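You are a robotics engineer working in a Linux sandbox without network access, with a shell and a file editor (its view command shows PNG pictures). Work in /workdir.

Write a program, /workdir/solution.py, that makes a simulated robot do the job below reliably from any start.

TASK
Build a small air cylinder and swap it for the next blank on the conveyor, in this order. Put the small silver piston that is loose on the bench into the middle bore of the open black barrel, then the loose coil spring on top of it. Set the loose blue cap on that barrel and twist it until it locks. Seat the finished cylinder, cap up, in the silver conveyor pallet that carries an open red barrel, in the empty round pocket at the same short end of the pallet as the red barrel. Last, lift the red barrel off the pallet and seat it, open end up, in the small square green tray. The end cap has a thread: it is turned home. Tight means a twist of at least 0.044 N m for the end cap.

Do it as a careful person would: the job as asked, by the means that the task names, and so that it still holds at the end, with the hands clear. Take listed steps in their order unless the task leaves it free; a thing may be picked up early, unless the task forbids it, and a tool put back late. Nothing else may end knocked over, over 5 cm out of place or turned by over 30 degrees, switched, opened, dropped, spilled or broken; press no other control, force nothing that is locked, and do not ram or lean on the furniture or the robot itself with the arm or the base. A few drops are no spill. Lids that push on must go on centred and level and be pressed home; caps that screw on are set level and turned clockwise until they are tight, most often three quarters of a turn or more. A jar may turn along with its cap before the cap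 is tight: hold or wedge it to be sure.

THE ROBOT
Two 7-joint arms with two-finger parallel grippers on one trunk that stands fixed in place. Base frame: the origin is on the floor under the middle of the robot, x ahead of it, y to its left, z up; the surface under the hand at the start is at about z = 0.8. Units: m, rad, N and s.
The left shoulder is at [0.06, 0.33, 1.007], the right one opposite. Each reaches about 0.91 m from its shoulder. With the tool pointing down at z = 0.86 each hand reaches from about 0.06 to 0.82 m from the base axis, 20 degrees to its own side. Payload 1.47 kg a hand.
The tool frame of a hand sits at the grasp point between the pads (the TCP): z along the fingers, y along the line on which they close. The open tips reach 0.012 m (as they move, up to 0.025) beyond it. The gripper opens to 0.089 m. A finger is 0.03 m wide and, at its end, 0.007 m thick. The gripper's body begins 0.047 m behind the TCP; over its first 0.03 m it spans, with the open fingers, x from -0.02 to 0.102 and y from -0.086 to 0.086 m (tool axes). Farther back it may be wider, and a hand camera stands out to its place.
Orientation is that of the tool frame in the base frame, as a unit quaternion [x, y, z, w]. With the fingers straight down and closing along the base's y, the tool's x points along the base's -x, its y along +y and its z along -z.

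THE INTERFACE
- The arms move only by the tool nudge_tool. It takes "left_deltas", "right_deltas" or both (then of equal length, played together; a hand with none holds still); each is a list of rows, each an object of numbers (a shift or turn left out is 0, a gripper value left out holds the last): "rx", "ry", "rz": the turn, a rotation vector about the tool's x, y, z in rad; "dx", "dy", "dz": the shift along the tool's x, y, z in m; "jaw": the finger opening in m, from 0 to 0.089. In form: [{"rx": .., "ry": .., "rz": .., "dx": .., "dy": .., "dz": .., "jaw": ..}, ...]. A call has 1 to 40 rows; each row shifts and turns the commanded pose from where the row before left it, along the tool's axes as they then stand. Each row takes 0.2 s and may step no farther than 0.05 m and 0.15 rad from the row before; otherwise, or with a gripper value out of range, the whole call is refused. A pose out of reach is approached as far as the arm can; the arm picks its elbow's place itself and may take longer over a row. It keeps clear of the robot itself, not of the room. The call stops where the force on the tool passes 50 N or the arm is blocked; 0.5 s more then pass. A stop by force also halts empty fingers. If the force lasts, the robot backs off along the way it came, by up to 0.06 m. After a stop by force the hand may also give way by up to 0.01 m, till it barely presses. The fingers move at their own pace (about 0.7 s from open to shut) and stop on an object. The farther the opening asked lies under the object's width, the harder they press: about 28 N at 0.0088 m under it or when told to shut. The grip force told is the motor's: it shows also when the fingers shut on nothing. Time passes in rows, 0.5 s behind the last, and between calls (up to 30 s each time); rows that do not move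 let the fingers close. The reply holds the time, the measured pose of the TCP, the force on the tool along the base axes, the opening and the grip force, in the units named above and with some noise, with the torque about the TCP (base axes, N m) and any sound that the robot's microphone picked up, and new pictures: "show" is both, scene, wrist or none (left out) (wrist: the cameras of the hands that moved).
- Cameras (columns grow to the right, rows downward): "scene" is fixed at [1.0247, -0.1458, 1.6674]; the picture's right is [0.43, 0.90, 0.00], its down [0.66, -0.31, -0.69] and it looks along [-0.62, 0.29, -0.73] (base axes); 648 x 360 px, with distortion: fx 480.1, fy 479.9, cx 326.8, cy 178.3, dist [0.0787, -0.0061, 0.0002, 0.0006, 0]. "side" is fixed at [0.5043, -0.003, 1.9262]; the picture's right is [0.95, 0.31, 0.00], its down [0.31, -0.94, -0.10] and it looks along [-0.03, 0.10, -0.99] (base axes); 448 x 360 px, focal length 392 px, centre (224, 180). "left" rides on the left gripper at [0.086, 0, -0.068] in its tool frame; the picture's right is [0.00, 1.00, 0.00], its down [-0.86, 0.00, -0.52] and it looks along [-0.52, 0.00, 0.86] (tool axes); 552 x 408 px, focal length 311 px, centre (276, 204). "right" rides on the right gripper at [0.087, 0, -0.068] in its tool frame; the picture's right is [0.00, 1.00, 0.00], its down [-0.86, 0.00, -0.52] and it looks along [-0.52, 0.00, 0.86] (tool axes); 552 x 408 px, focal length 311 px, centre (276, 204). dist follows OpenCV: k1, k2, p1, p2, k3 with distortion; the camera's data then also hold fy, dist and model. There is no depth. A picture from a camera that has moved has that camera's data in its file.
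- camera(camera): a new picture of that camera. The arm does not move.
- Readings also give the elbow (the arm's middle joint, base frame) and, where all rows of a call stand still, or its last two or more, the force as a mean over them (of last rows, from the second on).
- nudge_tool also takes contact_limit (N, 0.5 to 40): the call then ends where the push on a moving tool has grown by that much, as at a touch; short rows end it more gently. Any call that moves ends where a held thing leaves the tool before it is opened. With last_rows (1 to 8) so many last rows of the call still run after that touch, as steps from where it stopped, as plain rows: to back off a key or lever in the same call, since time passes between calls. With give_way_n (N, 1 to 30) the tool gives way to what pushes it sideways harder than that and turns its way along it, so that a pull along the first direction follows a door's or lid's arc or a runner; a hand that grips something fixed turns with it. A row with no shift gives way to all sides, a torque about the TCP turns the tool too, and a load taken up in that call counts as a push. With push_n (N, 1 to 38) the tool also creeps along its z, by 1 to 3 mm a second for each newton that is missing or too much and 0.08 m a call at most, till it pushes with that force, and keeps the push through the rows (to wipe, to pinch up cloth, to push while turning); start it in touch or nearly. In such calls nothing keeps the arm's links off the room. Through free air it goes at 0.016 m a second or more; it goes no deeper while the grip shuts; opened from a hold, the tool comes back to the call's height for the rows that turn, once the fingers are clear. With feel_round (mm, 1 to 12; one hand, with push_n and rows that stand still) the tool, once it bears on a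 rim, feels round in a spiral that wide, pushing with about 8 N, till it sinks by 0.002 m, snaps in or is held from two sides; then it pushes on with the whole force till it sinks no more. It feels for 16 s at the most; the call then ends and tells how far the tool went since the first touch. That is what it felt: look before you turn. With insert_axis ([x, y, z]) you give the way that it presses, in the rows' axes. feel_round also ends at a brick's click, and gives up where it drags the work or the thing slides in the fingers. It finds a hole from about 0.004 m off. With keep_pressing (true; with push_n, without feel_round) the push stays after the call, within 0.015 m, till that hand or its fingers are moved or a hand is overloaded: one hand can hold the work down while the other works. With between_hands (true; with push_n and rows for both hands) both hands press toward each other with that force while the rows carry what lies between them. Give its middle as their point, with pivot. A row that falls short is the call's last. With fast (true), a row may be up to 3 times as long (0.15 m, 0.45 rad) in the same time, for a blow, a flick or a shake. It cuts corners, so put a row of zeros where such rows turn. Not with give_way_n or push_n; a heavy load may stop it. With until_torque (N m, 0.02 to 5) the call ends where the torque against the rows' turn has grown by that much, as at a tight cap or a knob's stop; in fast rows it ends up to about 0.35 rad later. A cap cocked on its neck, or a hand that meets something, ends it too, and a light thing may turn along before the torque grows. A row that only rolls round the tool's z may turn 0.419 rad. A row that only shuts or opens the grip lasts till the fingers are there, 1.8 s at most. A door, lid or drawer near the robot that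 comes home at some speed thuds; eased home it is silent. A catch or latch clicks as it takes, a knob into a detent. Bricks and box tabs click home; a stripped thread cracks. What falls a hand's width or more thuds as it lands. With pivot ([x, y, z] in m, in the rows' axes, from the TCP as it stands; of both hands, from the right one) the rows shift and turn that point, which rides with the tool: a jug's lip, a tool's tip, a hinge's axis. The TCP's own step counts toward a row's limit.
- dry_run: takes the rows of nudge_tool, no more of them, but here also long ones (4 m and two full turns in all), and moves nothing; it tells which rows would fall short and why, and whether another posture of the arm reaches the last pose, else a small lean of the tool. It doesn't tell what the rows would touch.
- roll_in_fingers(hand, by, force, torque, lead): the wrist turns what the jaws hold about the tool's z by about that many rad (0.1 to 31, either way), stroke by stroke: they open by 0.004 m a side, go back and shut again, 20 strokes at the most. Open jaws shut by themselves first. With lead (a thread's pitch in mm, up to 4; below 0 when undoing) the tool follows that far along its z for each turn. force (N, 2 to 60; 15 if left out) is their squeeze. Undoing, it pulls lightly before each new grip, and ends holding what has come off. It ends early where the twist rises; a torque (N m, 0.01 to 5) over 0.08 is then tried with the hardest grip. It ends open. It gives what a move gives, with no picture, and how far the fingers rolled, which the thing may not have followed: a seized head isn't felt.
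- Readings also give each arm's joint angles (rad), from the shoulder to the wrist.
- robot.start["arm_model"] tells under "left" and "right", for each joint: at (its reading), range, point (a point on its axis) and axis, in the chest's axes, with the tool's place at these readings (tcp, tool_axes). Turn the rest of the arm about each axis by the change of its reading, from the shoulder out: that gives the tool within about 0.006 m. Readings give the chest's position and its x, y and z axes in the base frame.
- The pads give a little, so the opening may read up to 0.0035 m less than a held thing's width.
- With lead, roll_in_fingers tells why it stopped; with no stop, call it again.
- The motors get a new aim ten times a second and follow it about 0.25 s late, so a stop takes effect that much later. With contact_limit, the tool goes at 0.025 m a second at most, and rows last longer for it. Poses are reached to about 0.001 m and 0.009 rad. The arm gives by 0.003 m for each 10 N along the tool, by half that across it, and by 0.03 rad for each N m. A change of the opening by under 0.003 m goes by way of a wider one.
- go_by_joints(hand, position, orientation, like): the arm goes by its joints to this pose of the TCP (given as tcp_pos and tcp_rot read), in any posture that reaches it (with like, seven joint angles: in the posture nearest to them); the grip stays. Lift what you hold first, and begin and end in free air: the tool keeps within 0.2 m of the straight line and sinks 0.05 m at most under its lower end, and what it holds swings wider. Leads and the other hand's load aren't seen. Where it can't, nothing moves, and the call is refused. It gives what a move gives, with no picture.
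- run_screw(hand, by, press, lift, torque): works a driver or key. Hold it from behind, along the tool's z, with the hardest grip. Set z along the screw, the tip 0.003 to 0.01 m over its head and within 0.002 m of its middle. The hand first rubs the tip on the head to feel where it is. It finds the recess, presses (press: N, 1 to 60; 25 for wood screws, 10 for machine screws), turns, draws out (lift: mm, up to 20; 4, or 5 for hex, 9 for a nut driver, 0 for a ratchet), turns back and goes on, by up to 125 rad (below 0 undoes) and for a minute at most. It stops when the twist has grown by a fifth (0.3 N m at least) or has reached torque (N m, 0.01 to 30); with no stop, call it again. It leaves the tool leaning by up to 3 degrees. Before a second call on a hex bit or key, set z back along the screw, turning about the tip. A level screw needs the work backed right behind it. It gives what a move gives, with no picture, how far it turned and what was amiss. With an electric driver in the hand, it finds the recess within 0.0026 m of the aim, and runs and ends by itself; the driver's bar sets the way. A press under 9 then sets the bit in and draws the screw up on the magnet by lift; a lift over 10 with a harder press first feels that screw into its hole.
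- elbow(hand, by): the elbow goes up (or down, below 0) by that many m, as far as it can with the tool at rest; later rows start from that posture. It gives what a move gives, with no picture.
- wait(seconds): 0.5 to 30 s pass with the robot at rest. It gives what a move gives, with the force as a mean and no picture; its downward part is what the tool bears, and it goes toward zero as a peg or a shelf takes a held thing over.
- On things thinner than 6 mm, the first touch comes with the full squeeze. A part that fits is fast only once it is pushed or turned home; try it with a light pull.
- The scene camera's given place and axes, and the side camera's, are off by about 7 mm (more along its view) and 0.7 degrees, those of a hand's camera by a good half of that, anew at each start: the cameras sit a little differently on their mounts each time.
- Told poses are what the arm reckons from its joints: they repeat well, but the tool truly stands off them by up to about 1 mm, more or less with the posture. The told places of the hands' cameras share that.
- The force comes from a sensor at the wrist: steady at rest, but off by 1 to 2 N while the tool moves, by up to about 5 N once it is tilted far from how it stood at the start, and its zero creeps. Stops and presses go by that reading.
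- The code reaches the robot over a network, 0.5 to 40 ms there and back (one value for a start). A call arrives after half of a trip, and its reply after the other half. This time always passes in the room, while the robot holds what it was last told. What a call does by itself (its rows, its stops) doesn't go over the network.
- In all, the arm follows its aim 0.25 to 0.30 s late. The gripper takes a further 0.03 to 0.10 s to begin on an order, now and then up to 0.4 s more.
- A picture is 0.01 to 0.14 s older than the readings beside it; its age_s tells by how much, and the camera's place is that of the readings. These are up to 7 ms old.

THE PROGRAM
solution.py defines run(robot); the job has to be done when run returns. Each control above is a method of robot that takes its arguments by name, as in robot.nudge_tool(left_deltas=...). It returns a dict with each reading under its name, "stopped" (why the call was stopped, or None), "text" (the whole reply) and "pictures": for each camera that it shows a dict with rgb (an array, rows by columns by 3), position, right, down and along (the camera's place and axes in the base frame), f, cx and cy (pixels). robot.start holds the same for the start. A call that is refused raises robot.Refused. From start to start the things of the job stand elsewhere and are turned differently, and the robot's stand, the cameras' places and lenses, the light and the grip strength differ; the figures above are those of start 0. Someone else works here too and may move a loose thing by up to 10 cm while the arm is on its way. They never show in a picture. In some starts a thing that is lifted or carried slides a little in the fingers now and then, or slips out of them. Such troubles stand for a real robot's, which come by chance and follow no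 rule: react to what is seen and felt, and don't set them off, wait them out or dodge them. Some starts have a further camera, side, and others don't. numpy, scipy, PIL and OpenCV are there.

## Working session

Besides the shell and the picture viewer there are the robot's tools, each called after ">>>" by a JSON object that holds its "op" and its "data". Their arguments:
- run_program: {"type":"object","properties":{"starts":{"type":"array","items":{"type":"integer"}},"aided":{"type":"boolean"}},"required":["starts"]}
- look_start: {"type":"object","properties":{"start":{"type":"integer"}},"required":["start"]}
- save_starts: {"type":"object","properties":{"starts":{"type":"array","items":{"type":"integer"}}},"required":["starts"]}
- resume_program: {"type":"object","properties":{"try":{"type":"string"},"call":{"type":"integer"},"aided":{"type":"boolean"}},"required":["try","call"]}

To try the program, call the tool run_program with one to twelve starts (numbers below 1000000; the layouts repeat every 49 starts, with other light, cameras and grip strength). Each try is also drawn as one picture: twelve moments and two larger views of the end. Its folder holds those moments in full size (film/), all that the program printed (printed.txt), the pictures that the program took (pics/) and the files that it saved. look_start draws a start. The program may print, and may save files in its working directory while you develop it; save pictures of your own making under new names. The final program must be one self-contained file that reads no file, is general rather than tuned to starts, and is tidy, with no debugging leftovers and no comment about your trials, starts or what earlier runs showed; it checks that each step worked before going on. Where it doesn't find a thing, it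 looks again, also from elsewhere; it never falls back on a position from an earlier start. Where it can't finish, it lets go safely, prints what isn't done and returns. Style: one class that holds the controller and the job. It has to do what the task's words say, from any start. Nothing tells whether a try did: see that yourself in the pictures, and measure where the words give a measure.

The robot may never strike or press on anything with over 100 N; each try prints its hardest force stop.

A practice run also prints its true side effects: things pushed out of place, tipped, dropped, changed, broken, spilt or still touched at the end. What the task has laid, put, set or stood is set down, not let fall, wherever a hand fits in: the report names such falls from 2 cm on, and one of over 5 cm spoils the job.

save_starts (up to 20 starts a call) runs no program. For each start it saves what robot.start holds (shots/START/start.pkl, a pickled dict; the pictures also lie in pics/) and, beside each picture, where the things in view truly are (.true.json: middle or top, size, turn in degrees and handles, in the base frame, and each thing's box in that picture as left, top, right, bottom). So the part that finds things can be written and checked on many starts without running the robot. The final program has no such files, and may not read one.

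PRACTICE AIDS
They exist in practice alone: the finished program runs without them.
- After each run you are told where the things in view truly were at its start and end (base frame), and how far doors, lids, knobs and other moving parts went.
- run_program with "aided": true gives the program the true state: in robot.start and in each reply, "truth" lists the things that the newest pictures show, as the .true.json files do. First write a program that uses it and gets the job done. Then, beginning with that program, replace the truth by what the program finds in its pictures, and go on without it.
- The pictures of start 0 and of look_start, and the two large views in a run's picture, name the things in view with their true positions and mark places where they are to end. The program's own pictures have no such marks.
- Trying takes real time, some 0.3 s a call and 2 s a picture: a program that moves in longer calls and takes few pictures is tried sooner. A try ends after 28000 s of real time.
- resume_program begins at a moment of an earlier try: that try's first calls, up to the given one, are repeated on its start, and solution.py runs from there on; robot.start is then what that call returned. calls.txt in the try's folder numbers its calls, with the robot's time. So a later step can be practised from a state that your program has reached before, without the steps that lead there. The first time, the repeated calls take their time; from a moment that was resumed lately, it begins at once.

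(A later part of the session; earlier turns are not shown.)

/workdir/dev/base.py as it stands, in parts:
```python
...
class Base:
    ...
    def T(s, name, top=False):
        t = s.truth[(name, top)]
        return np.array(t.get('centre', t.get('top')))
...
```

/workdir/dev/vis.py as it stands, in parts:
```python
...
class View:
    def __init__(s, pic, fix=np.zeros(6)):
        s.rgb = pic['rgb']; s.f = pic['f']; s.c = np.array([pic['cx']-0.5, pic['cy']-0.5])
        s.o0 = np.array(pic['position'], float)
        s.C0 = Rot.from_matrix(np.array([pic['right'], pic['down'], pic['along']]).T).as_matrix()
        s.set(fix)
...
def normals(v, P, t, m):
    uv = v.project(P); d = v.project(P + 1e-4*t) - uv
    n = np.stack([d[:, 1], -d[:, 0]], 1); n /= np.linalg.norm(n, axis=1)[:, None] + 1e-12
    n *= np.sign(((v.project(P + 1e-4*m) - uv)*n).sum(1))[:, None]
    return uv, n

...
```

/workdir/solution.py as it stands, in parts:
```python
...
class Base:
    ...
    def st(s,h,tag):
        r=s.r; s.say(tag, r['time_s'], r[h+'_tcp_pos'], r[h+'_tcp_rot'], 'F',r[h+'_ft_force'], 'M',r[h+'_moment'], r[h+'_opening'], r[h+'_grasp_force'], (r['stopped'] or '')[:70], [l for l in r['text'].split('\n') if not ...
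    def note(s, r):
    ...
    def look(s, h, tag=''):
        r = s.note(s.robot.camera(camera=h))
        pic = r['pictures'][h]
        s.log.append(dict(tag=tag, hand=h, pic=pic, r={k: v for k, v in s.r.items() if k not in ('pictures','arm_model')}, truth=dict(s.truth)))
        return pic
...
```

View /workdir/pics/s.png

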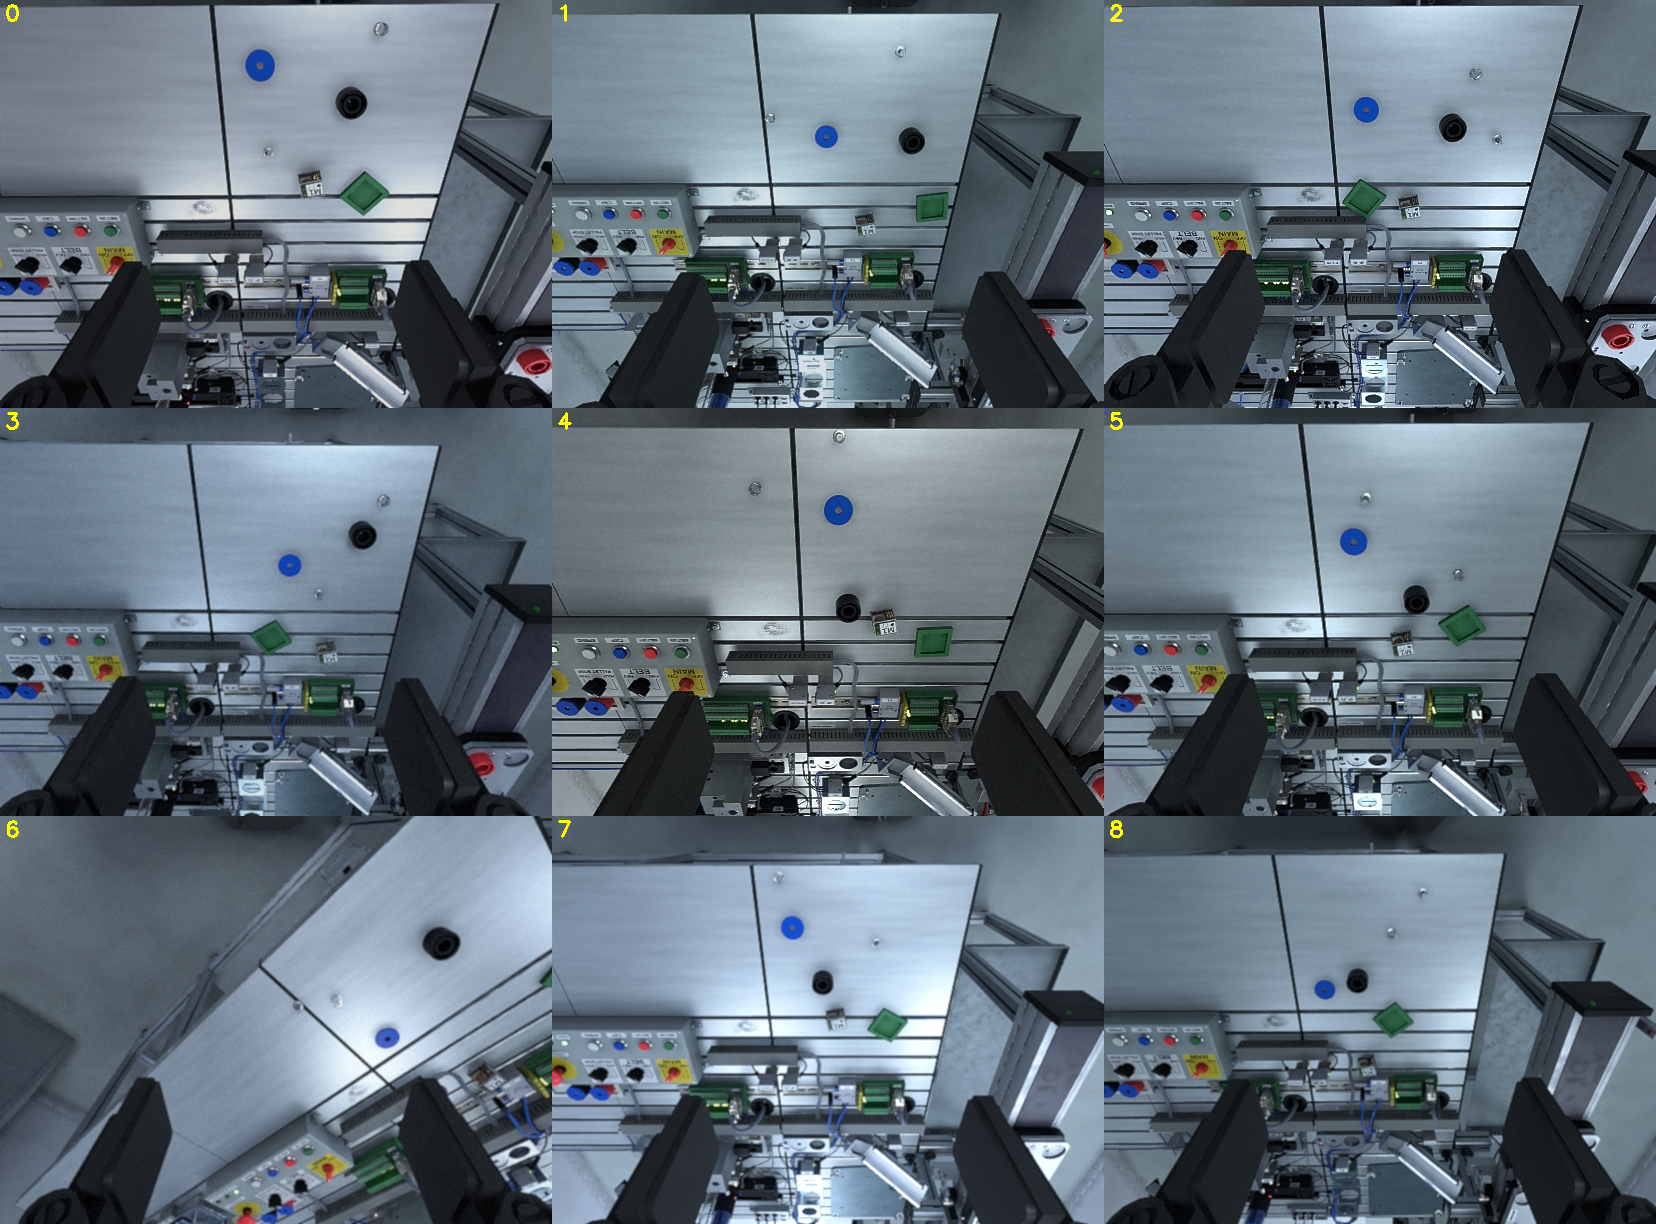

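View /workdir/pics/s2.png

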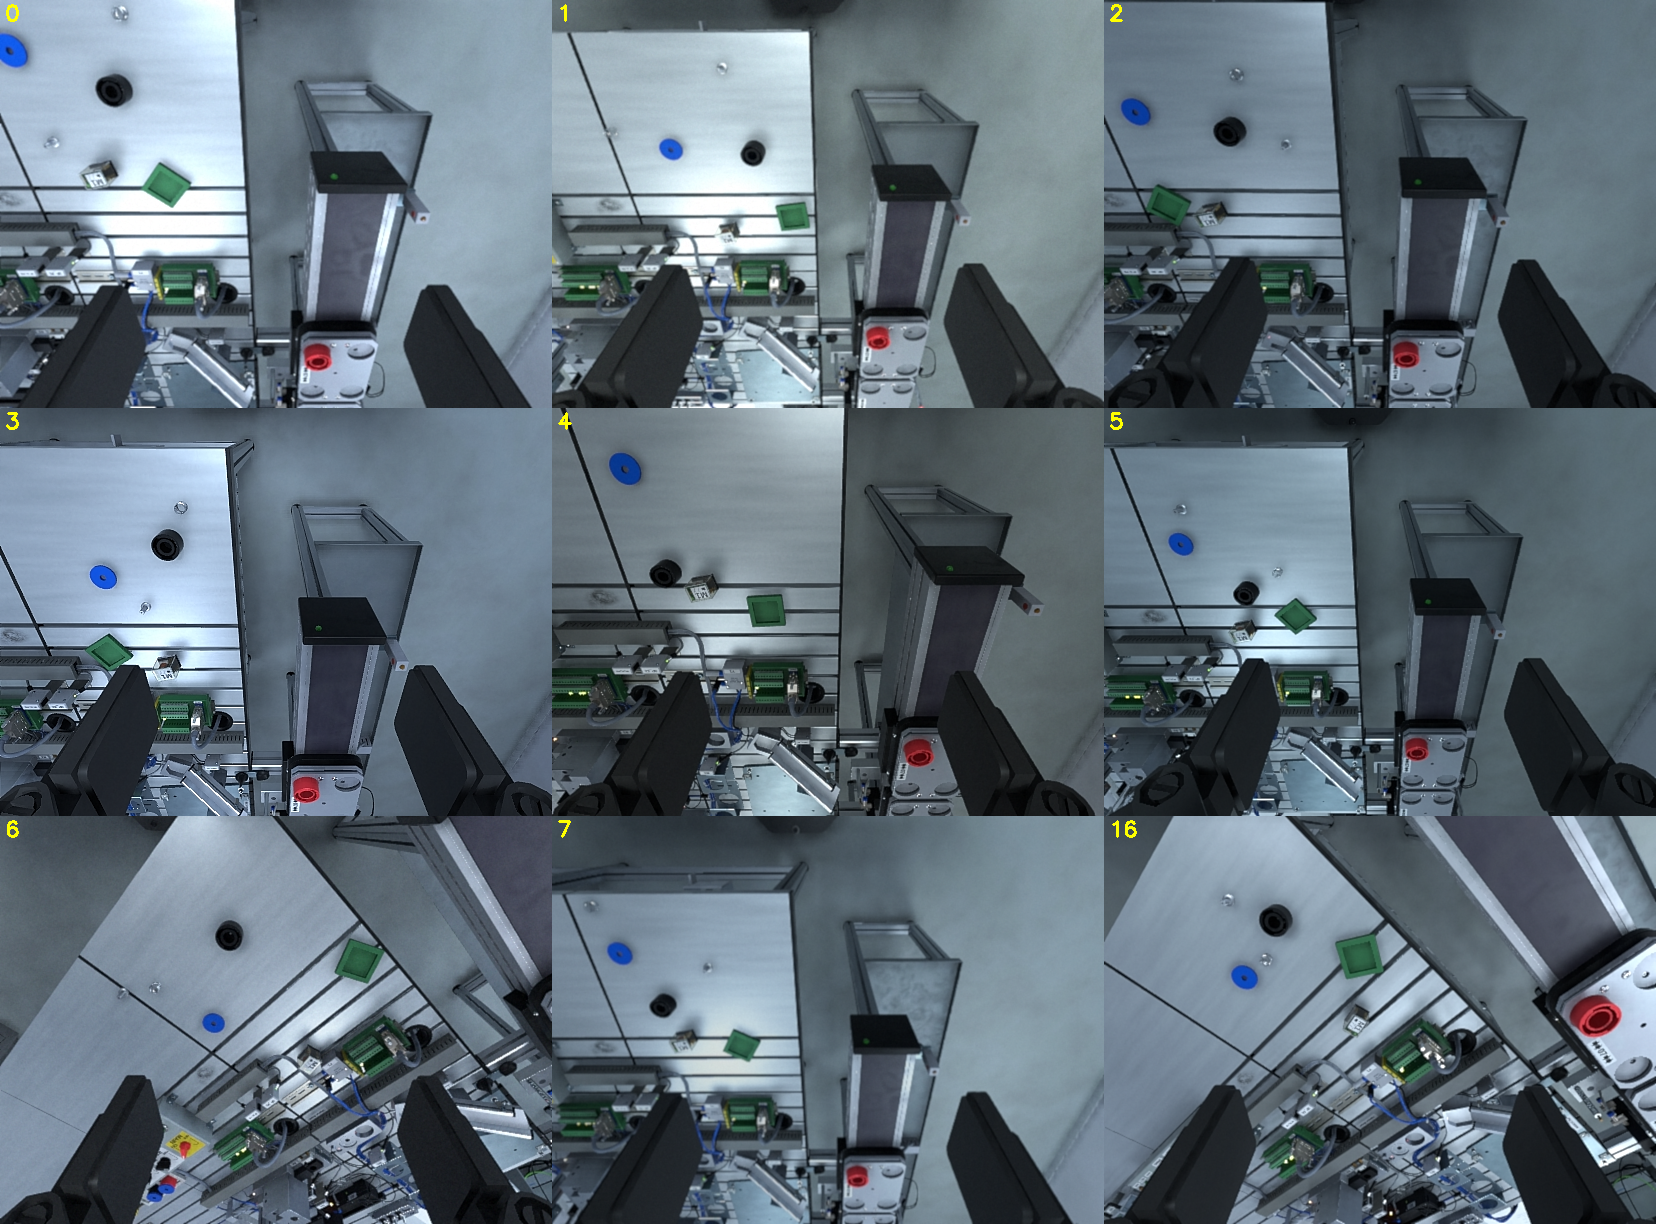

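View /workdir/pics/a.png

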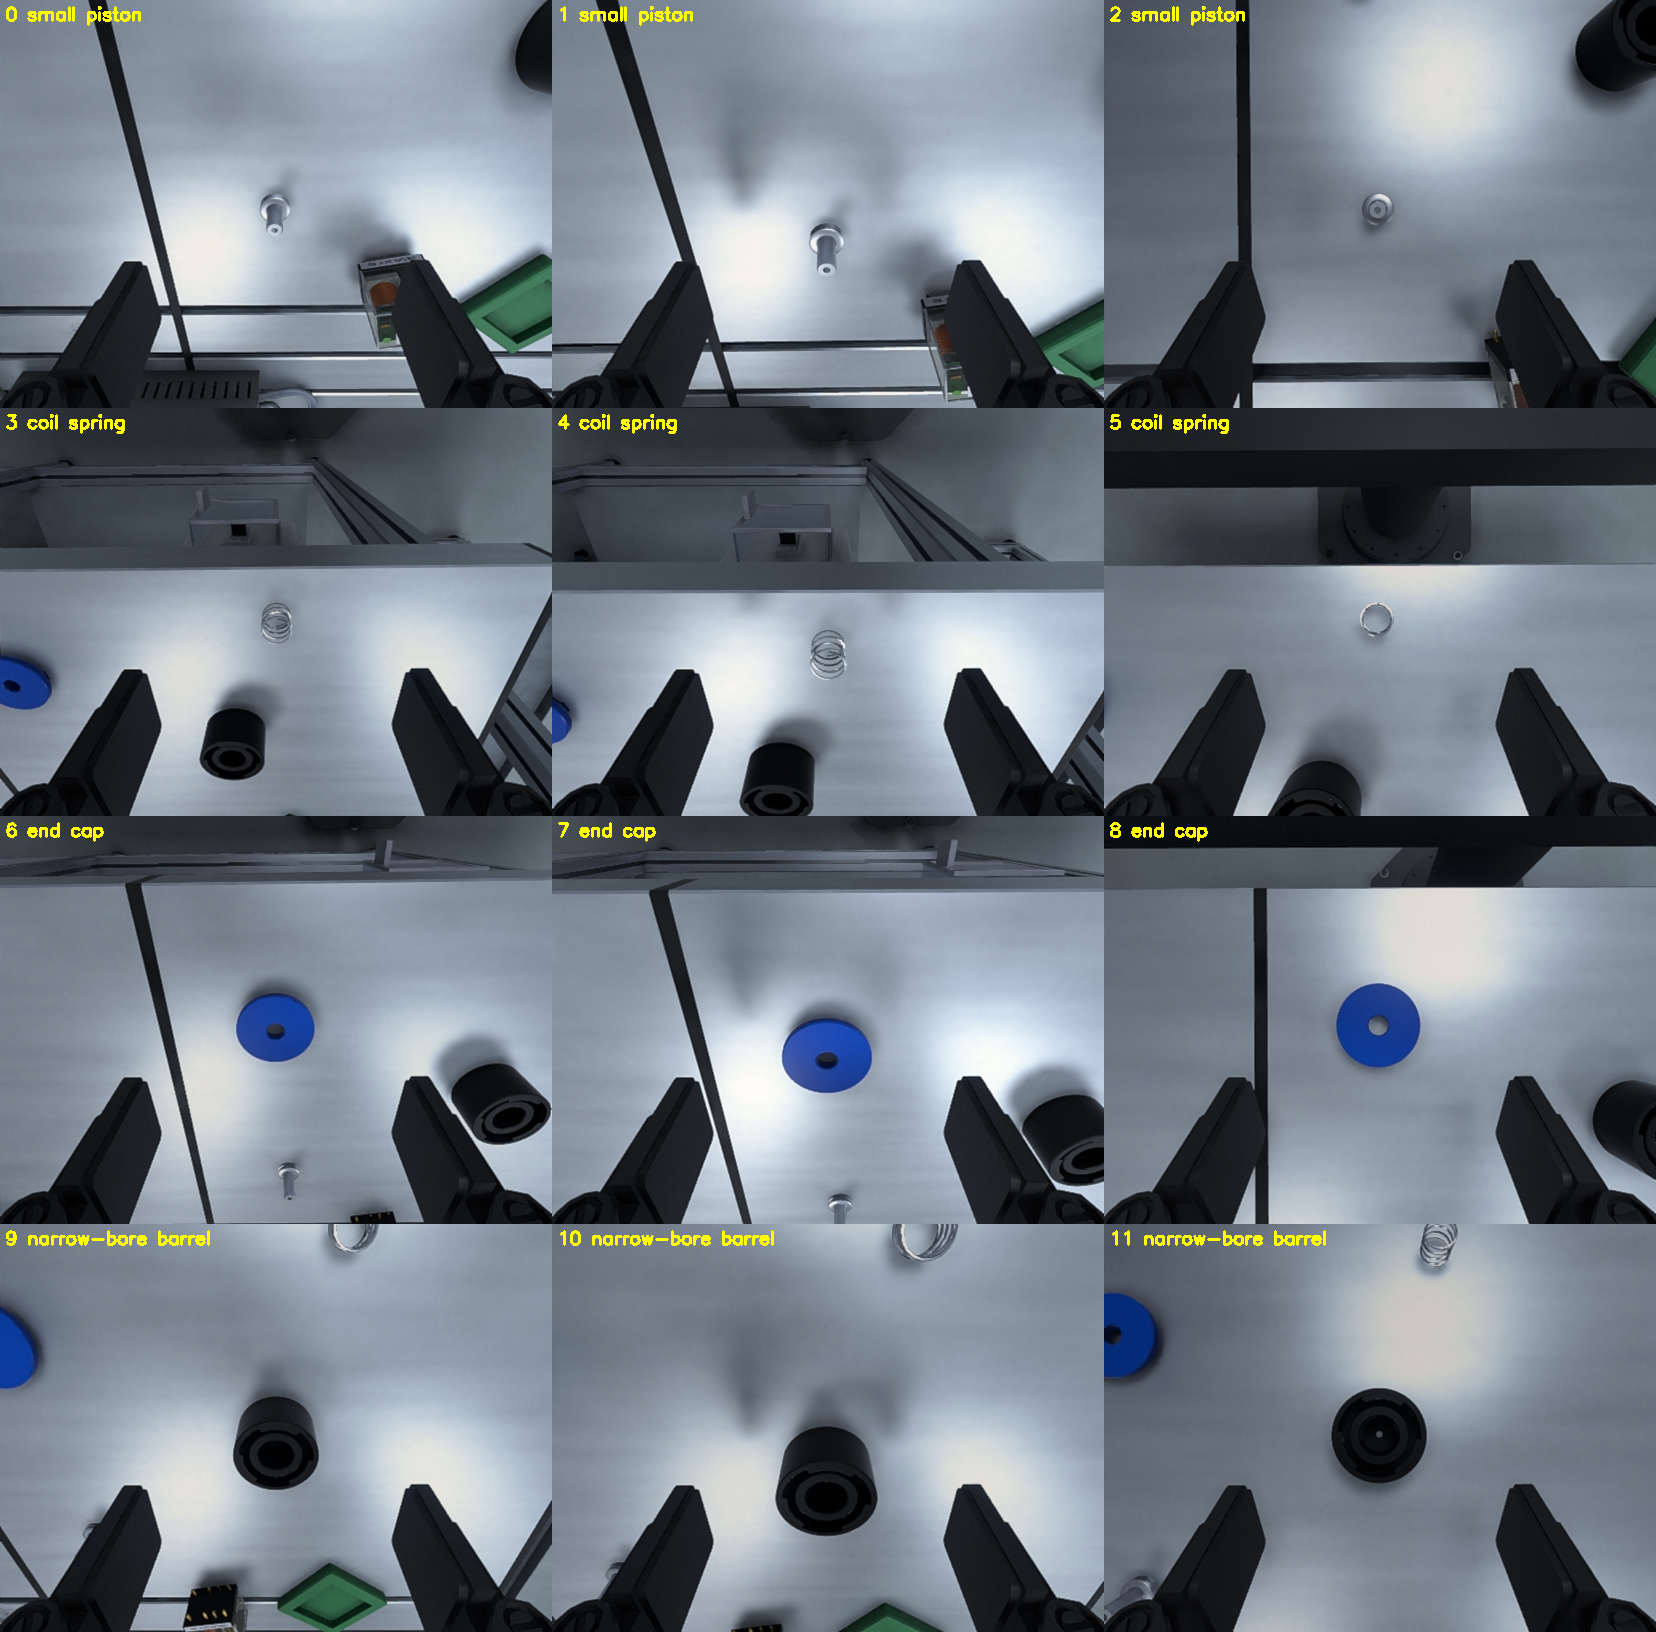

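```bash
cd /workdir; cat > dev/rings.py <<'EOF'
import sys,pickle,json,glob,time; sys.path.insert(0,'dev')
from vis import *
def flatten(v,img,c,z,half,res):
    n=int(round(half/res))
    A=np.array([[res,0,c[0]-n*res-v.o[0]],[0,res,c[1]-n*res-v.o[1]],[0,0,z-v.o[2]]])
    K=np.array([[v.f,0,v.c[0]],[0,v.f,v.c[1]],[0,0,1]])
    return cv2.warpPerspective(img,K@v.C.T@A,(2*n+1,2*n+1),flags=cv2.INTER_LINEAR|cv2.WARP_INVERSE_MAP,borderValue=np.nan)
def ringmap(v,img,c,r,z,half,res,px,eps=0.03):
    f=flatten(v,img,c,c[2]+z,half,res)
    gx=cv2.Sobel(f,-1,1,0)*(px/res/8); gy=cv2.Sobel(f,-1,0,1)*(px/res/8)
    m=gx*gx+gy*gy+eps**2
    a=np.nan_to_num((gx*gx-gy*gy)/m); b=np.nan_to_num(2*gx*gy/m)
    n=int(np.ceil((r+2*px)/res)); y,x=np.mgrid[-n:n+1,-n:n+1]*res
    w=np.exp(-0.5*((np.hypot(x,y)-r)/(0.6*px))**2); w/=w.sum(); t=2*np.arctan2(y,x)
    return cv2.filter2D(a,-1,w*np.cos(t))+cv2.filter2D(b,-1,w*np.sin(t))
PIS=[(.0079,.001),(.0079,.004),(.004,.013),(.004,.022)]
SPR=[(.0071,z) for z in (.001,.004,.008,.012,.015)]
def prep(v): return cv2.GaussianBlur(np.log(v.rgb.astype(np.float32).mean(2)+20),(0,0),0.6)
def score(v,c,model,half,res,eps=0.03):
    px=np.linalg.norm(v.o-c)/v.f; img=prep(v)
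    return [ringmap(v,img,c,r,z,half,res,px,eps) for r,z in model]
if __name__=='__main__':
    L=pickle.load(open('runs/004_start0/log.pkl','rb'))
    fix=np.array([0.34,1.74,-1.84,2.37,-2.44,4.58])/1000
    ims=[]
    for i in range(6):
        c=np.array(L[i]['truth'][('small piston' if i<3 else 'coil spring',False)]['centre']); c[2]=0.8
        v=View(L[i]['pic'],fix); row=[np.clip(np.nan_to_num(flatten(v,v.rgb.astype(np.float32).mean(2),c,0.8,0.03,0.00025)),0,255)]
        for M in (PIS,SPR):
            S=score(v,c,M,0.03,0.00025); s=np.mean(S,0); k=np.unravel_index(s.argmax(),s.shape)
            print(i,'pis' if M is PIS else 'spr',(np.array(k[::-1])-120)*0.25,s.max().round(2),[round(float(x[k]),2) for x in S])
            row.append(np.clip(s*400,0,255))
        ims.append(np.vstack(row))
    cv2.imwrite('pics/z.png',np.hstack(ims).astype(np.uint8))
EOF
python dev/rings.py
```

```text
0 pis [ 0.75 -0.25] 0.3 [0.29, 0.36, 0.16, 0.4]
0 spr [-4.5   0.25] 0.26 [0.09, 0.21, 0.27, 0.31, 0.4]
1 pis [ 0.5  -0.25] 0.37 [0.31, 0.44, 0.3, 0.41]
1 spr [-3.5 -0.5] 0.23 [0.12, 0.31, 0.31, 0.27, 0.14]
2 pis [-0.5  -0.25] 0.62 [0.53, 0.5, 0.74, 0.71]
2 spr [-0.5 -0.5] 0.61 [0.59, 0.62, 0.63, 0.62, 0.61]
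3 pis [2.5 0. ] 0.29 [0.55, 0.62, 0.08, -0.08]
3 spr [ 0.  -0.5] 0.5 [0.48, 0.49, 0.56, 0.49, 0.48]
4 pis [-2.    0.25] 0.32 [0.05, 0.6, 0.41, 0.21]
4 spr [0.25 0.  ] 0.49 [0.45, 0.55, 0.59, 0.36, 0.49]
5 pis [ 1.25 -0.25] 0.45 [0.59, 0.6, 0.23, 0.37]
5 spr [0.25 0.25] 0.64 [0.57, 0.61, 0.66, 0.68, 0.66]
```

View /workdir/pics/z.png

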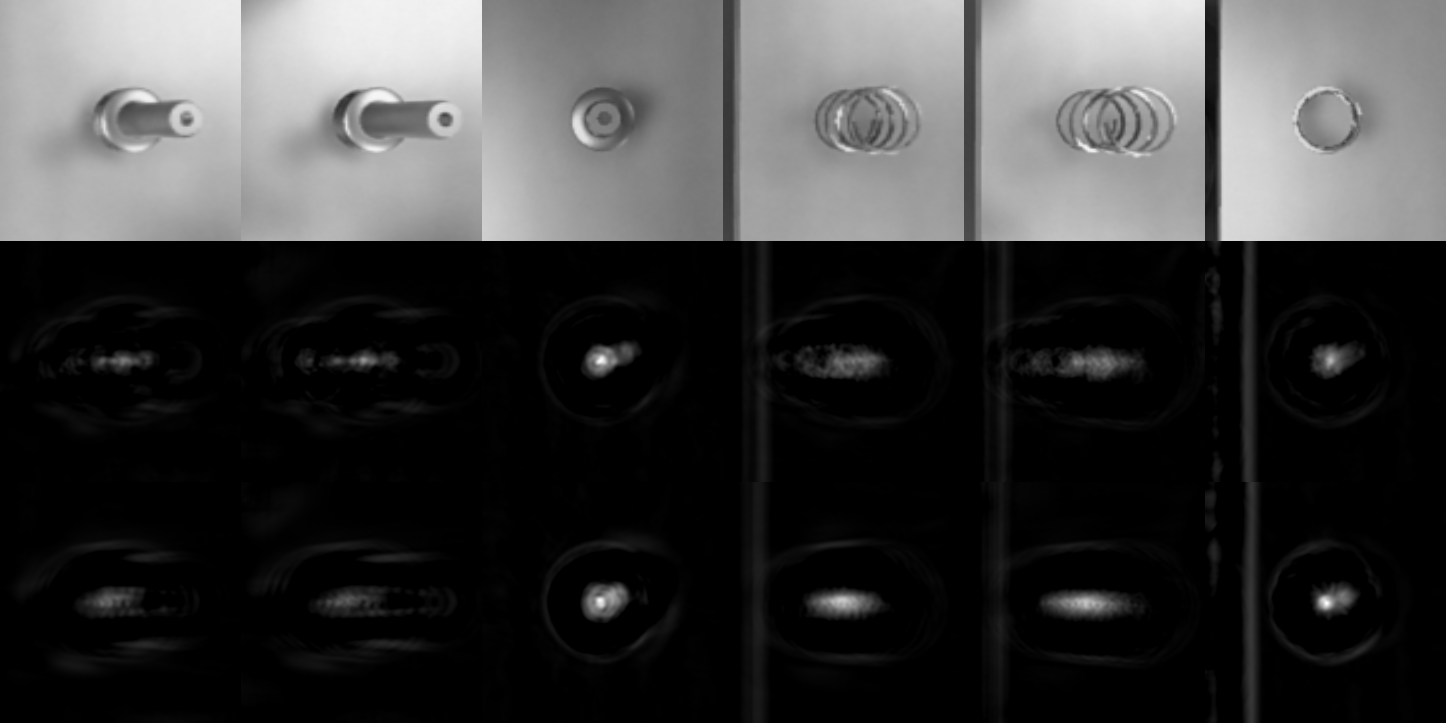

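```bash
cd /workdir; cat > dev/main.py <<'EOF'
"""Builds an air cylinder on the bench and swaps it for the blank on the conveyor pallet."""
from types import SimpleNamespace

import cv2
import numpy as np
from scipy.optimize import least_squares
from scipy.spatial.transform import Rotation

UP = np.array([0.0, 0.0, 1.0])
BENCH = 0.8
STILL = {'dx': 0.0}
SIDE = {'left': 1, 'right': -1}


def part(name, **facts):
    return SimpleNamespace(name=name, **facts)


PISTON = part('piston', colour=None, width=0.008, height=0.022, depth=0.007, forward=0.007,
              rings=[(0.0079, 0.001), (0.0079, 0.004), (0.004, 0.013), (0.004, 0.022)])
SPRING = part('spring', colour=None, width=0.0153, height=0.016, depth=0.006, forward=0.0,
              rings=[(0.0071, z) for z in (0.001, 0.004, 0.008, 0.012, 0.015)])
CAP = part('cap', colour='blue', width=0.04, foot=0.005, height=0.008, depth=0.0035, forward=0.0)
BARREL = part('black barrel', colour='black', width=0.04, foot=0.0, height=0.025)
CYLINDER = part('cylinder', colour='black', width=0.04, foot=0.0, height=0.028, depth=0.015, forward=0.0)
BLANK = part('red barrel', colour='red', width=0.04, foot=0.0, height=0.025, depth=0.013, forward=0.0)


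# Geometry

def turn(vector):
    return Rotation.from_rotvec(vector).as_matrix()


def attitude(heading, tilt=0.0):
    """Tool axes with the fingers down, the camera looking along `heading` and pitched down by `tilt`."""
    return turn(heading * UP) @ turn([0, tilt, 0]) @ np.diag([-1.0, 1.0, -1.0])


def tip_reach(jaw):
    """How far the fingertips reach beyond the TCP at this opening."""
    return np.sqrt(0.055 ** 2 - (jaw / 2 - 0.009) ** 2) - 0.030


def flat_distance(a, b):
    return float(np.hypot(a[0] - b[0], a[1] - b[1]))


# Pictures

def mounted(view, mount):
    """The view with its camera shifted and turned on its mount."""
    view.origin = view.told_origin + view.told_axes @ mount[:3]
    view.axes = view.told_axes @ turn(mount[3:6])
    return view


def project(view, points):
    local = (points - view.origin) @ view.axes
    return view.centre + view.f * local[..., :2] / local[..., 2:]


def on_plane(view, pixels, z):
    rays = np.insert((pixels - view.centre) / view.f, 2, 1.0, axis=-1) @ view.axes.T
    return view.origin + rays * (z - view.origin[2]) / rays[..., 2:]


def sample(image, pixels):
    pixels = np.atleast_2d(pixels).astype(np.float32)
    grid = pixels.reshape(len(pixels), -1, 2)
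    values = cv2.remap(image, grid, None, cv2.INTER_CUBIC, borderMode=cv2.BORDER_REPLICATE)
    return values.reshape(pixels.shape[:-1])


def channel(view, colour):
    """A grey picture in which things of this colour are bright."""
    r, g, b = np.moveaxis(view.rgb, 2, 0)
    return {'black': -r, 'blue': b - r, 'red': r - g, 'green': g - (r + b) / 2}[colour]


def from_above(view, image, centre, half, cell):
    """The picture laid on the level plane through `centre`; columns run along x, rows along y."""
    n = int(round(half / cell))
    corner = centre - [n * cell, n * cell, 0] - view.origin
    plane = np.column_stack([[cell, 0, 0], [0, cell, 0], corner])
    lens = np.array([[view.f, 0, view.centre[0]], [0, view.f, view.centre[1]], [0, 0, 1]])
    return cv2.warpPerspective(image, lens @ view.axes.T @ plane, (2 * n + 1,) * 2,
                               flags=cv2.INTER_LINEAR | cv2.WARP_INVERSE_MAP, borderValue=np.nan)


def ring_scores(view, rings, centre, half, cell):
    """For each place round `centre`, how well the picture's edges follow each (radius, height) ring."""
    pixel = np.linalg.norm(view.origin - centre) / view.f
    scores = []
    for radius, height in rings:
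        flat = from_above(view, view.shade, centre + height * UP, half, cell)
        slope = (cv2.Sobel(flat, -1, 1, 0) + 1j * cv2.Sobel(flat, -1, 0, 1)) * (pixel / cell / 8)
        edge = np.nan_to_num(slope ** 2 / (np.abs(slope) ** 2 + 0.03 ** 2))
        n = int(np.ceil((radius + 2 * pixel) / cell))
        y, x = np.mgrid[-n:n + 1, -n:n + 1] * cell
        weight = np.exp(-0.5 * ((np.hypot(x, y) - radius) / (0.6 * pixel)) ** 2)
        kernel = weight / weight.sum() * np.exp(2j * np.arctan2(y, x))
        scores.append(cv2.filter2D(edge.real, -1, kernel.real) + cv2.filter2D(edge.imag, -1, kernel.imag))
    return np.array(scores)


def best_place(score, centre, cell):
    row, column = np.unravel_index(score.argmax(), score.shape)
    return centre + np.array([column - len(score) // 2, row - len(score) // 2, 0]) * cell, float(score.max())


def match_rings(views, rings, guess, half):
    cell = 0.0002
    score = np.mean([ring_scores(v, rings, guess, half + 0.025 * (rings[0][0] > 0.01) + 0.01, cell).mean(0) for v in views], 0)
    return best_place(score, guess, cell)


def outline(eye, thing):
    """Points on an upright round thing's silhouette as seen from `eye`, with tangents and outward normals."""
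    radius = thing.width / 2
    angle = np.linspace(0, 2 * np.pi, 72, endpoint=False)
    outward = np.column_stack([np.cos(angle), np.sin(angle), 0 * angle])
    heights = np.where(outward @ eye > radius, thing.foot, thing.height)
    tangent = np.cross(UP, outward)
    distance = np.hypot(*eye[:2])
    if distance > 1.2 * radius and thing.height - thing.foot > 0.01:
        side = np.arctan2(eye[1], eye[0]) + np.repeat([-1, 1], 6) * np.arccos(radius / distance)
        outward = np.vstack([outward, np.column_stack([np.cos(side), np.sin(side), 0 * side])])
        heights = np.r_[heights, np.tile(np.linspace(thing.foot, thing.height, 8)[1:-1], 2)]
        tangent = np.vstack([tangent, np.tile(UP, (12, 1))])
    return radius * outward + heights[:, None] * UP, tangent, outward


def find_edges(view, thing, place, reach):
    """The silhouette's points and, for each, the strongest edge within `reach` pixels of where it should show."""
    points, tangent, outward = outline(view.origin - place, thing)
    pixels = project(view, place + points)
    normal = (project(view, place + points + 1e-4 * tangent) - pixels) @ [[0, -1], [1, 0]]
    normal *= np.sign(np.sum((project(view, place + points + 1e-4 * outward) - pixels) * normal, 1))[:, None]
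    normal /= np.linalg.norm(normal, axis=1, keepdims=True) + 1e-12
    steps = np.arange(-reach - 1, reach + 1.01, 0.125)
    profile = sample(channel(view, thing.colour), pixels[:, None] + steps[:, None] * normal[:, None])
    drop = profile[:, :-16] - profile[:, 16:]
    found = pixels + steps[8:-8][drop.argmax(1), None] * normal
    clear = drop.max(1) > max(8.0, 0.3 * np.median(drop.max(1)))
    return SimpleNamespace(view=view, points=points[clear], pixels=found[clear], normal=normal[clear], count=len(points))


def edge_misses(edges, place, bias):
    return np.concatenate([np.sum((e.pixels - project(e.view, place + e.points)) * e.normal, 1) - bias for e in edges])


def fit_round(views, thing, guess, free_height=False, reaches=(8, 3, 2)):
    """Fits a round thing's place to its silhouettes; also tells the share of the outline that agrees."""
    place, bias, share = np.array(guess, float), 0.0, 0.0
    for reach in reaches:
        edges = [find_edges(v, thing, place, reach) for v in views]
        if sum(len(e.points) for e in edges) < 12:
            return place, 0.0

        def misses(x):
            return np.r_[edge_misses(edges, place + x[:3] / 1000, x[3]), x[2] * (0.02 if free_height else 100), x[3] * 2]
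        fit = least_squares(misses, [0, 0, 0, bias], loss='cauchy', f_scale=reach / 4)
        place, bias = place + fit.x[:3] / 1000, fit.x[3]
        share = np.sum(np.abs(fit.fun[:-2]) < 1.0) / sum(e.count for e in edges)
    return place, float(share)


def fit_mount(views, thing, guess):
    """Fits the camera's offset on its mount together with the place of a round thing seen in all views."""
    x = np.zeros(9)
    spread = np.array([4, 4, 4, 7, 7, 7]) / 2
    for reach in (14, 6, 3, 2):
        edges = [find_edges(mounted(v, x[:6] / 1000), thing, guess + np.r_[x[6:8], 0] / 1000, reach) for v in views]

        def misses(y):
            for view in views:
                mounted(view, y[:6] / 1000)
            return np.r_[edge_misses(edges, guess + np.r_[y[6:8], 0] / 1000, y[8]), y[:6] / spread]
        fit = least_squares(misses, x, loss='cauchy', f_scale=reach / 4)
        x = fit.x
    share = np.sum(np.abs(fit.fun[:-6]) < 1.2) / sum(e.count for e in edges)
    return x[:6] / 1000, guess + np.r_[x[6:8], 0] / 1000, float(share)


class CylinderJob:
    """Drives the two arms through the job, looking before and after each step."""

    def __init__(self, robot):
        self.robot = robot
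        self.reading = dict(robot.start)
        self.hand = 'right'
        self.goal = {hand: self.pose(hand) for hand in SIDE}
        self.home = dict(self.goal)
        self.mount = {}
        self.held = None

    # Moving

    def pose(self, hand=None):
        hand = hand or self.hand
        return (np.array(self.reading[hand + '_tcp_pos'], float),
                Rotation.from_quat(self.reading[hand + '_tcp_rot']).as_matrix())

    def shoulder(self, hand=None):
        return np.array([0.06, 0.33 * SIDE[hand or self.hand], 1.007])

    def bearing(self, place):
        x, y, _ = place - self.shoulder()
        return np.arctan2(y, x)

    def heading(self, axes):
        """The heading of these tool axes, unwrapped into the range through which this wrist turns."""
        middle = 2.2 * SIDE[self.hand]
        return middle + (np.arctan2(-axes[0, 1], axes[1, 1]) - middle + np.pi) % (2 * np.pi) - np.pi

    def nudge(self, rows, **options):
        """Plays rows; tells whether they were stopped early."""
        reply = self.robot.nudge_tool(**{self.hand + '_deltas': rows}, **options)
        self.reading.update(reply)
        if reply['stopped'] or 'push_n' in options:
            self.goal[self.hand] = self.pose()
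        return bool(reply['stopped'])

    def move(self, place, axes=None, jaw=None, step=0.04, rest=0, **options):
        """Moves the TCP along a straight line; tells whether it was stopped on the way."""
        start, first = self.goal[self.hand]
        axes = first if axes is None else axes
        swing = self.heading(axes) - self.heading(first)
        lean = Rotation.from_matrix(first.T @ turn(-swing * UP) @ axes).as_rotvec()
        count = int(max(np.linalg.norm(place - start) / step, (abs(swing) + np.linalg.norm(lean)) / 0.14)) + 1
        path = [turn(swing * s * UP) @ first @ turn(lean * s) for s in np.linspace(0, 1, count + 1)]
        rows = []
        for before, after in zip(path, path[1:]):
            values = np.r_[before.T @ (place - start) / count, Rotation.from_matrix(before.T @ after).as_rotvec()]
            rows.append(dict(zip(('dx', 'dy', 'dz', 'rx', 'ry', 'rz'), values.tolist())))
        if jaw is not None:
            rows[0]['jaw'] = float(jaw)
        rows += [STILL] * rest
        self.goal[self.hand] = (np.array(place, float), axes)
        return any(self.nudge(rows[i:i + 40], **options) for i in range(0, len(rows), 40))

    def set_jaw(self, jaw):
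        self.nudge([{'jaw': float(jaw)}] + [STILL] * 3)
        return self.reading[self.hand + '_opening']

    def rise(self, z):
        place = self.goal[self.hand][0]
        if place[2] < z:
            self.move(np.r_[place[:2], z], step=0.02)

    def travel(self, place, axes, jaw=None):
        """Goes to a pose by way of a height that clears what stands on the bench."""
        self.rise(min(place[2], BENCH + 0.08))
        self.move(place, axes, jaw, rest=2)

    def lower(self, distance):
        """Goes straight down till something is touched; tells whether it was."""
        return self.move(self.goal[self.hand][0] - distance * UP, step=0.001, contact_limit=2)

    def aim(self, point, target, axes):
        """Brings a point that rides with the tool over a target. The arm's places come in steps
        of about a millimetre, so the rest is taken out by leaning the tool."""
        self.move(target - axes @ point, axes, step=0.02, rest=2)
        for _ in range(8):
            place, now = self.pose()
            miss = (target - place - now @ point) * [1, 1, 0]
            self.note('aim', miss * 1000)
            if np.linalg.norm(miss) < 0.00022:
                return
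            goal, goal_axes = self.goal[self.hand]
            lean = np.cross(miss, UP) / -(now @ point)[2]
            if np.linalg.norm(Rotation.from_matrix(turn(lean) @ now @ axes.T).as_rotvec()) < 0.03:
                self.move(goal, turn(lean) @ goal_axes, rest=2)
            else:
                self.move(goal + (target - place - axes @ point) * [0.7, 0.7, 0], axes, rest=2)

    def note(self, *a):
        pass

    # Looking

    def look(self, tag=''):
        return self.view(self.robot.camera(camera=self.hand)['pictures'][self.hand], self.hand)

    def view(self, picture, hand):
        rgb = picture['rgb'].astype(np.float32)
        axes = np.column_stack([picture['right'], picture['down'], picture['along']])
        view = SimpleNamespace(rgb=rgb, shade=cv2.GaussianBlur(np.log(rgb.mean(2) + 20), (0, 0), 0.6),
                               f=picture['f'], centre=np.array([picture['cx'], picture['cy']]) - 0.5,
                               told_origin=np.array(picture['position'], float),
                               told_axes=Rotation.from_matrix(axes).as_matrix())
        return mounted(view, self.mount.get(hand, np.zeros(6)))

    def look_at(self, place, axes, height, beyond=0.0, aside=0.0, jaw=None, tag=''):
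        """Takes a picture with the TCP `height` over a place, and `beyond` it as the camera sees it."""
        ahead = np.cross(axes[:, 1], UP)
        self.travel(place + height * UP + beyond * ahead + aside * axes[:, 1], axes, jaw)
        return self.look(tag)

    def upright(self, place, share):
        """A fingers-down attitude, `share` of the way clockwise through the headings that suit a place."""
        return attitude(self.bearing(place) + SIDE[self.hand] * 1.25 + (0.5 - share) * 2.1)

    def calibrate(self, thing, place):
        poses = [(0.0, 0.20, 0.08, 0.06), (0.0, 0.09, 0.0, 0.0), (0.5, 0.10, 0.05, 0.0),
                 (1.0, 0.09, 0.0, 0.0), (1.0, 0.20, 0.0, -0.06)]
        views = [self.look_at(place, self.upright(place, share), *offsets, jaw=0.089, tag='cal') for share, *offsets in poses]
        self.mount[self.hand], place, share = fit_mount(views, thing, place)
        self.note('mount', self.mount[self.hand] * 1000, place, share)
        return place
EOF
cat > dev/dbg.py <<'EOF'


import pickle
np.set_printoptions(precision=4, suppress=True, linewidth=200)
TRUE = {'piston': 'small piston', 'spring': 'coil spring', 'cap': 'end cap', 'black barrel': 'narrow-bore barrel',
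        'cylinder': 'narrow-bore barrel', 'red barrel': 'wide-bore barrel', 'tray': 'green sample tray'}


class Dbg(CylinderJob):
    def __init__(self, robot):
        self.out = open('say.txt', 'w'); self.log = []; self.truth = {}; self.calls = 0
        super().__init__(robot)
        self.learn(robot.start)

    def learn(self, r):
        for t in r.get('truth', []) or []:
            self.truth[(t['name'], 'top' in t)] = t

    def note(self, *a):
        print('%6.1f' % self.reading['time_s'], *[np.round(x, 4) if isinstance(x, (float, np.ndarray)) else x for x in a], file=self.out, flush=True)

    def state(self, tag):
        r, h = self.reading, self.hand
        self.note(tag, h, r[h + '_tcp_pos'], 'F', r[h + '_ft_force'], 'jaw', r[h + '_opening'], r[h + '_grasp_force'], (r['stopped'] or '')[:110])

    def nudge(self, rows, **o):
        self.calls += 1
        s = super().nudge(rows, **o)
        extra = [l for l in self.reading['text'].split('\n') if l and not l.startswith(('left', 'right', 'time', 'chest', 'stopped'))]
        if s or extra:
            self.state('STOP' if s else 'msg')
            if extra: self.note('   ', extra)
        return s

    def look(self, tag=''):
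        self.calls += 1
        r = self.robot.camera(camera=self.hand); self.learn(r)
        pic = r['pictures'][self.hand]
        self.log.append(dict(tag=tag, hand=self.hand, pic=pic, truth=dict(self.truth), mount=self.mount.get(self.hand), pose=self.pose(), held=self.held,
                             jaw=self.reading[self.hand + '_opening']))
        self.note('look', len(self.log) - 1, tag, 'call', self.calls)
        return self.view(pic, self.hand)

    def T(self, name):
        t = self.truth.get((TRUE[name], False))
        if t is None:
            return np.r_[self.truth[(TRUE[name], True)]['top'][:2], BENCH]
        return np.r_[t['centre'][:2], BENCH]

    def tell(self, *names):
        for n in names:
            t = self.truth.get((TRUE[n], False))
            if t: self.note('   TRUE', n, t['centre'], t['yaw'], t['tilt'])

    def save(self):
        pickle.dump(self.log, open('log.pkl', 'wb'))
EOF
cat > dev/x1.py <<'EOF'


def run(robot):
    j = Dbg(robot)
    try:
        B = j.T('black barrel')
        j.hand = 'left' if B[1] > 0.15 else 'right'
        j.note(robot.dry_run(**{j.hand + '_deltas': [{'dx': -0.2}, {'dx': -0.5}]}).items().__repr__()[:900])
        B = j.calibrate(BARREL, B); j.tell('black barrel')
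        mid = np.mean([j.T(n) for n in ('piston', 'spring', 'black barrel')], 0)
        j.look_at(mid, attitude(j.bearing(mid) + SIDE[j.hand] * 0.6), 0.25, 0.0, tag='survey')
        j.look_at(mid, attitude(j.bearing(mid) + SIDE[j.hand] * 0.6, 0.3), 0.22, 0.0, tag='survey')
        for P in (PISTON, SPRING):
            for k in range(2):
                p = j.T(P.name)
                vs = [j.look_at(p, j.upright(p, 0.85), 0.08, jaw=0.089, tag=P.name)]
                if flat_distance(p, j.T(P.name)) < 0.002: break
            vs.append(j.look_at(p, j.upright(p, 0.15), 0.08, 0.06, tag=P.name))
            A = j.upright(p, 0.15)
            vs.append(j.look_at(p, A, 0.08, tag=P.name))
            for sub in ([0], [1], [2], [0, 2], [0, 1, 2]):
                q, s = match_rings([vs[i] for i in sub], P.rings, p, 0.005); j.note(sub, (q - p) * 1000, s)
            z = P.height - P.depth + tip_reach(P.width)
            j.move(q + (z + 0.02) * UP - A[:, 0] * P.forward, jaw=P.width + 0.016, rest=2)
            j.move(q + z * UP - A[:, 0] * P.forward, step=0.005, contact_limit=3, rest=1)
            j.set_jaw(max(P.width - 0.005, 0.002)); j.state('grip')
            t, R = j.pose(); g = R.T @ (q - t); j.note('grip', g * 1000); g[1] = 0
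            j.held = (P, g)
            j.look('gripped')
            j.rise(BENCH + 0.055 + g[2])
            A = j.upright(B, 0.3)
            for k in range(2):
                v = j.look_at(B, A, 0.055 + g[2], 0.035, tag='target')
                if flat_distance(B, j.T('black barrel')) < 0.003: break
                B = j.T('black barrel')
            b, s = fit_round([v], BARREL, B); j.note('barrel', (b - B) * 1000, s); B = b
            j.look('air')
            for off in ([0, 0], [0.7, 0], [-0.7, 0], [0, 0.7], [0, -0.7], [1.4, 0], [-1.4, 0]):
                j.aim(g, B + 0.027 * UP + A @ [off[0] / 1000, off[1] / 1000, 0], A)
                j.look('hover'); j.tell(P.name)
                j.lower(0.001 + P.height - P.depth); j.state('down')
                t, R = j.pose(); bottom = (t + R @ g); j.note('bottom', (bottom - B) * 1000)
                if bottom[2] < BENCH + 0.021: break
                j.look('blocked')
                j.rise(t[2] + 0.004)
            j.set_jaw(P.width + 0.01); j.held = None
            j.look_at(B, A, 0.08, jaw=0.089, tag='check'); j.look_at(B, A, 0.08, 0.06, tag='check'); j.tell(P.name, 'black barrel')
    finally:
        j.save()
EOF
cat dev/main.py dev/dbg.py dev/x1.py > solution.py
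```

```text
(no output)
```

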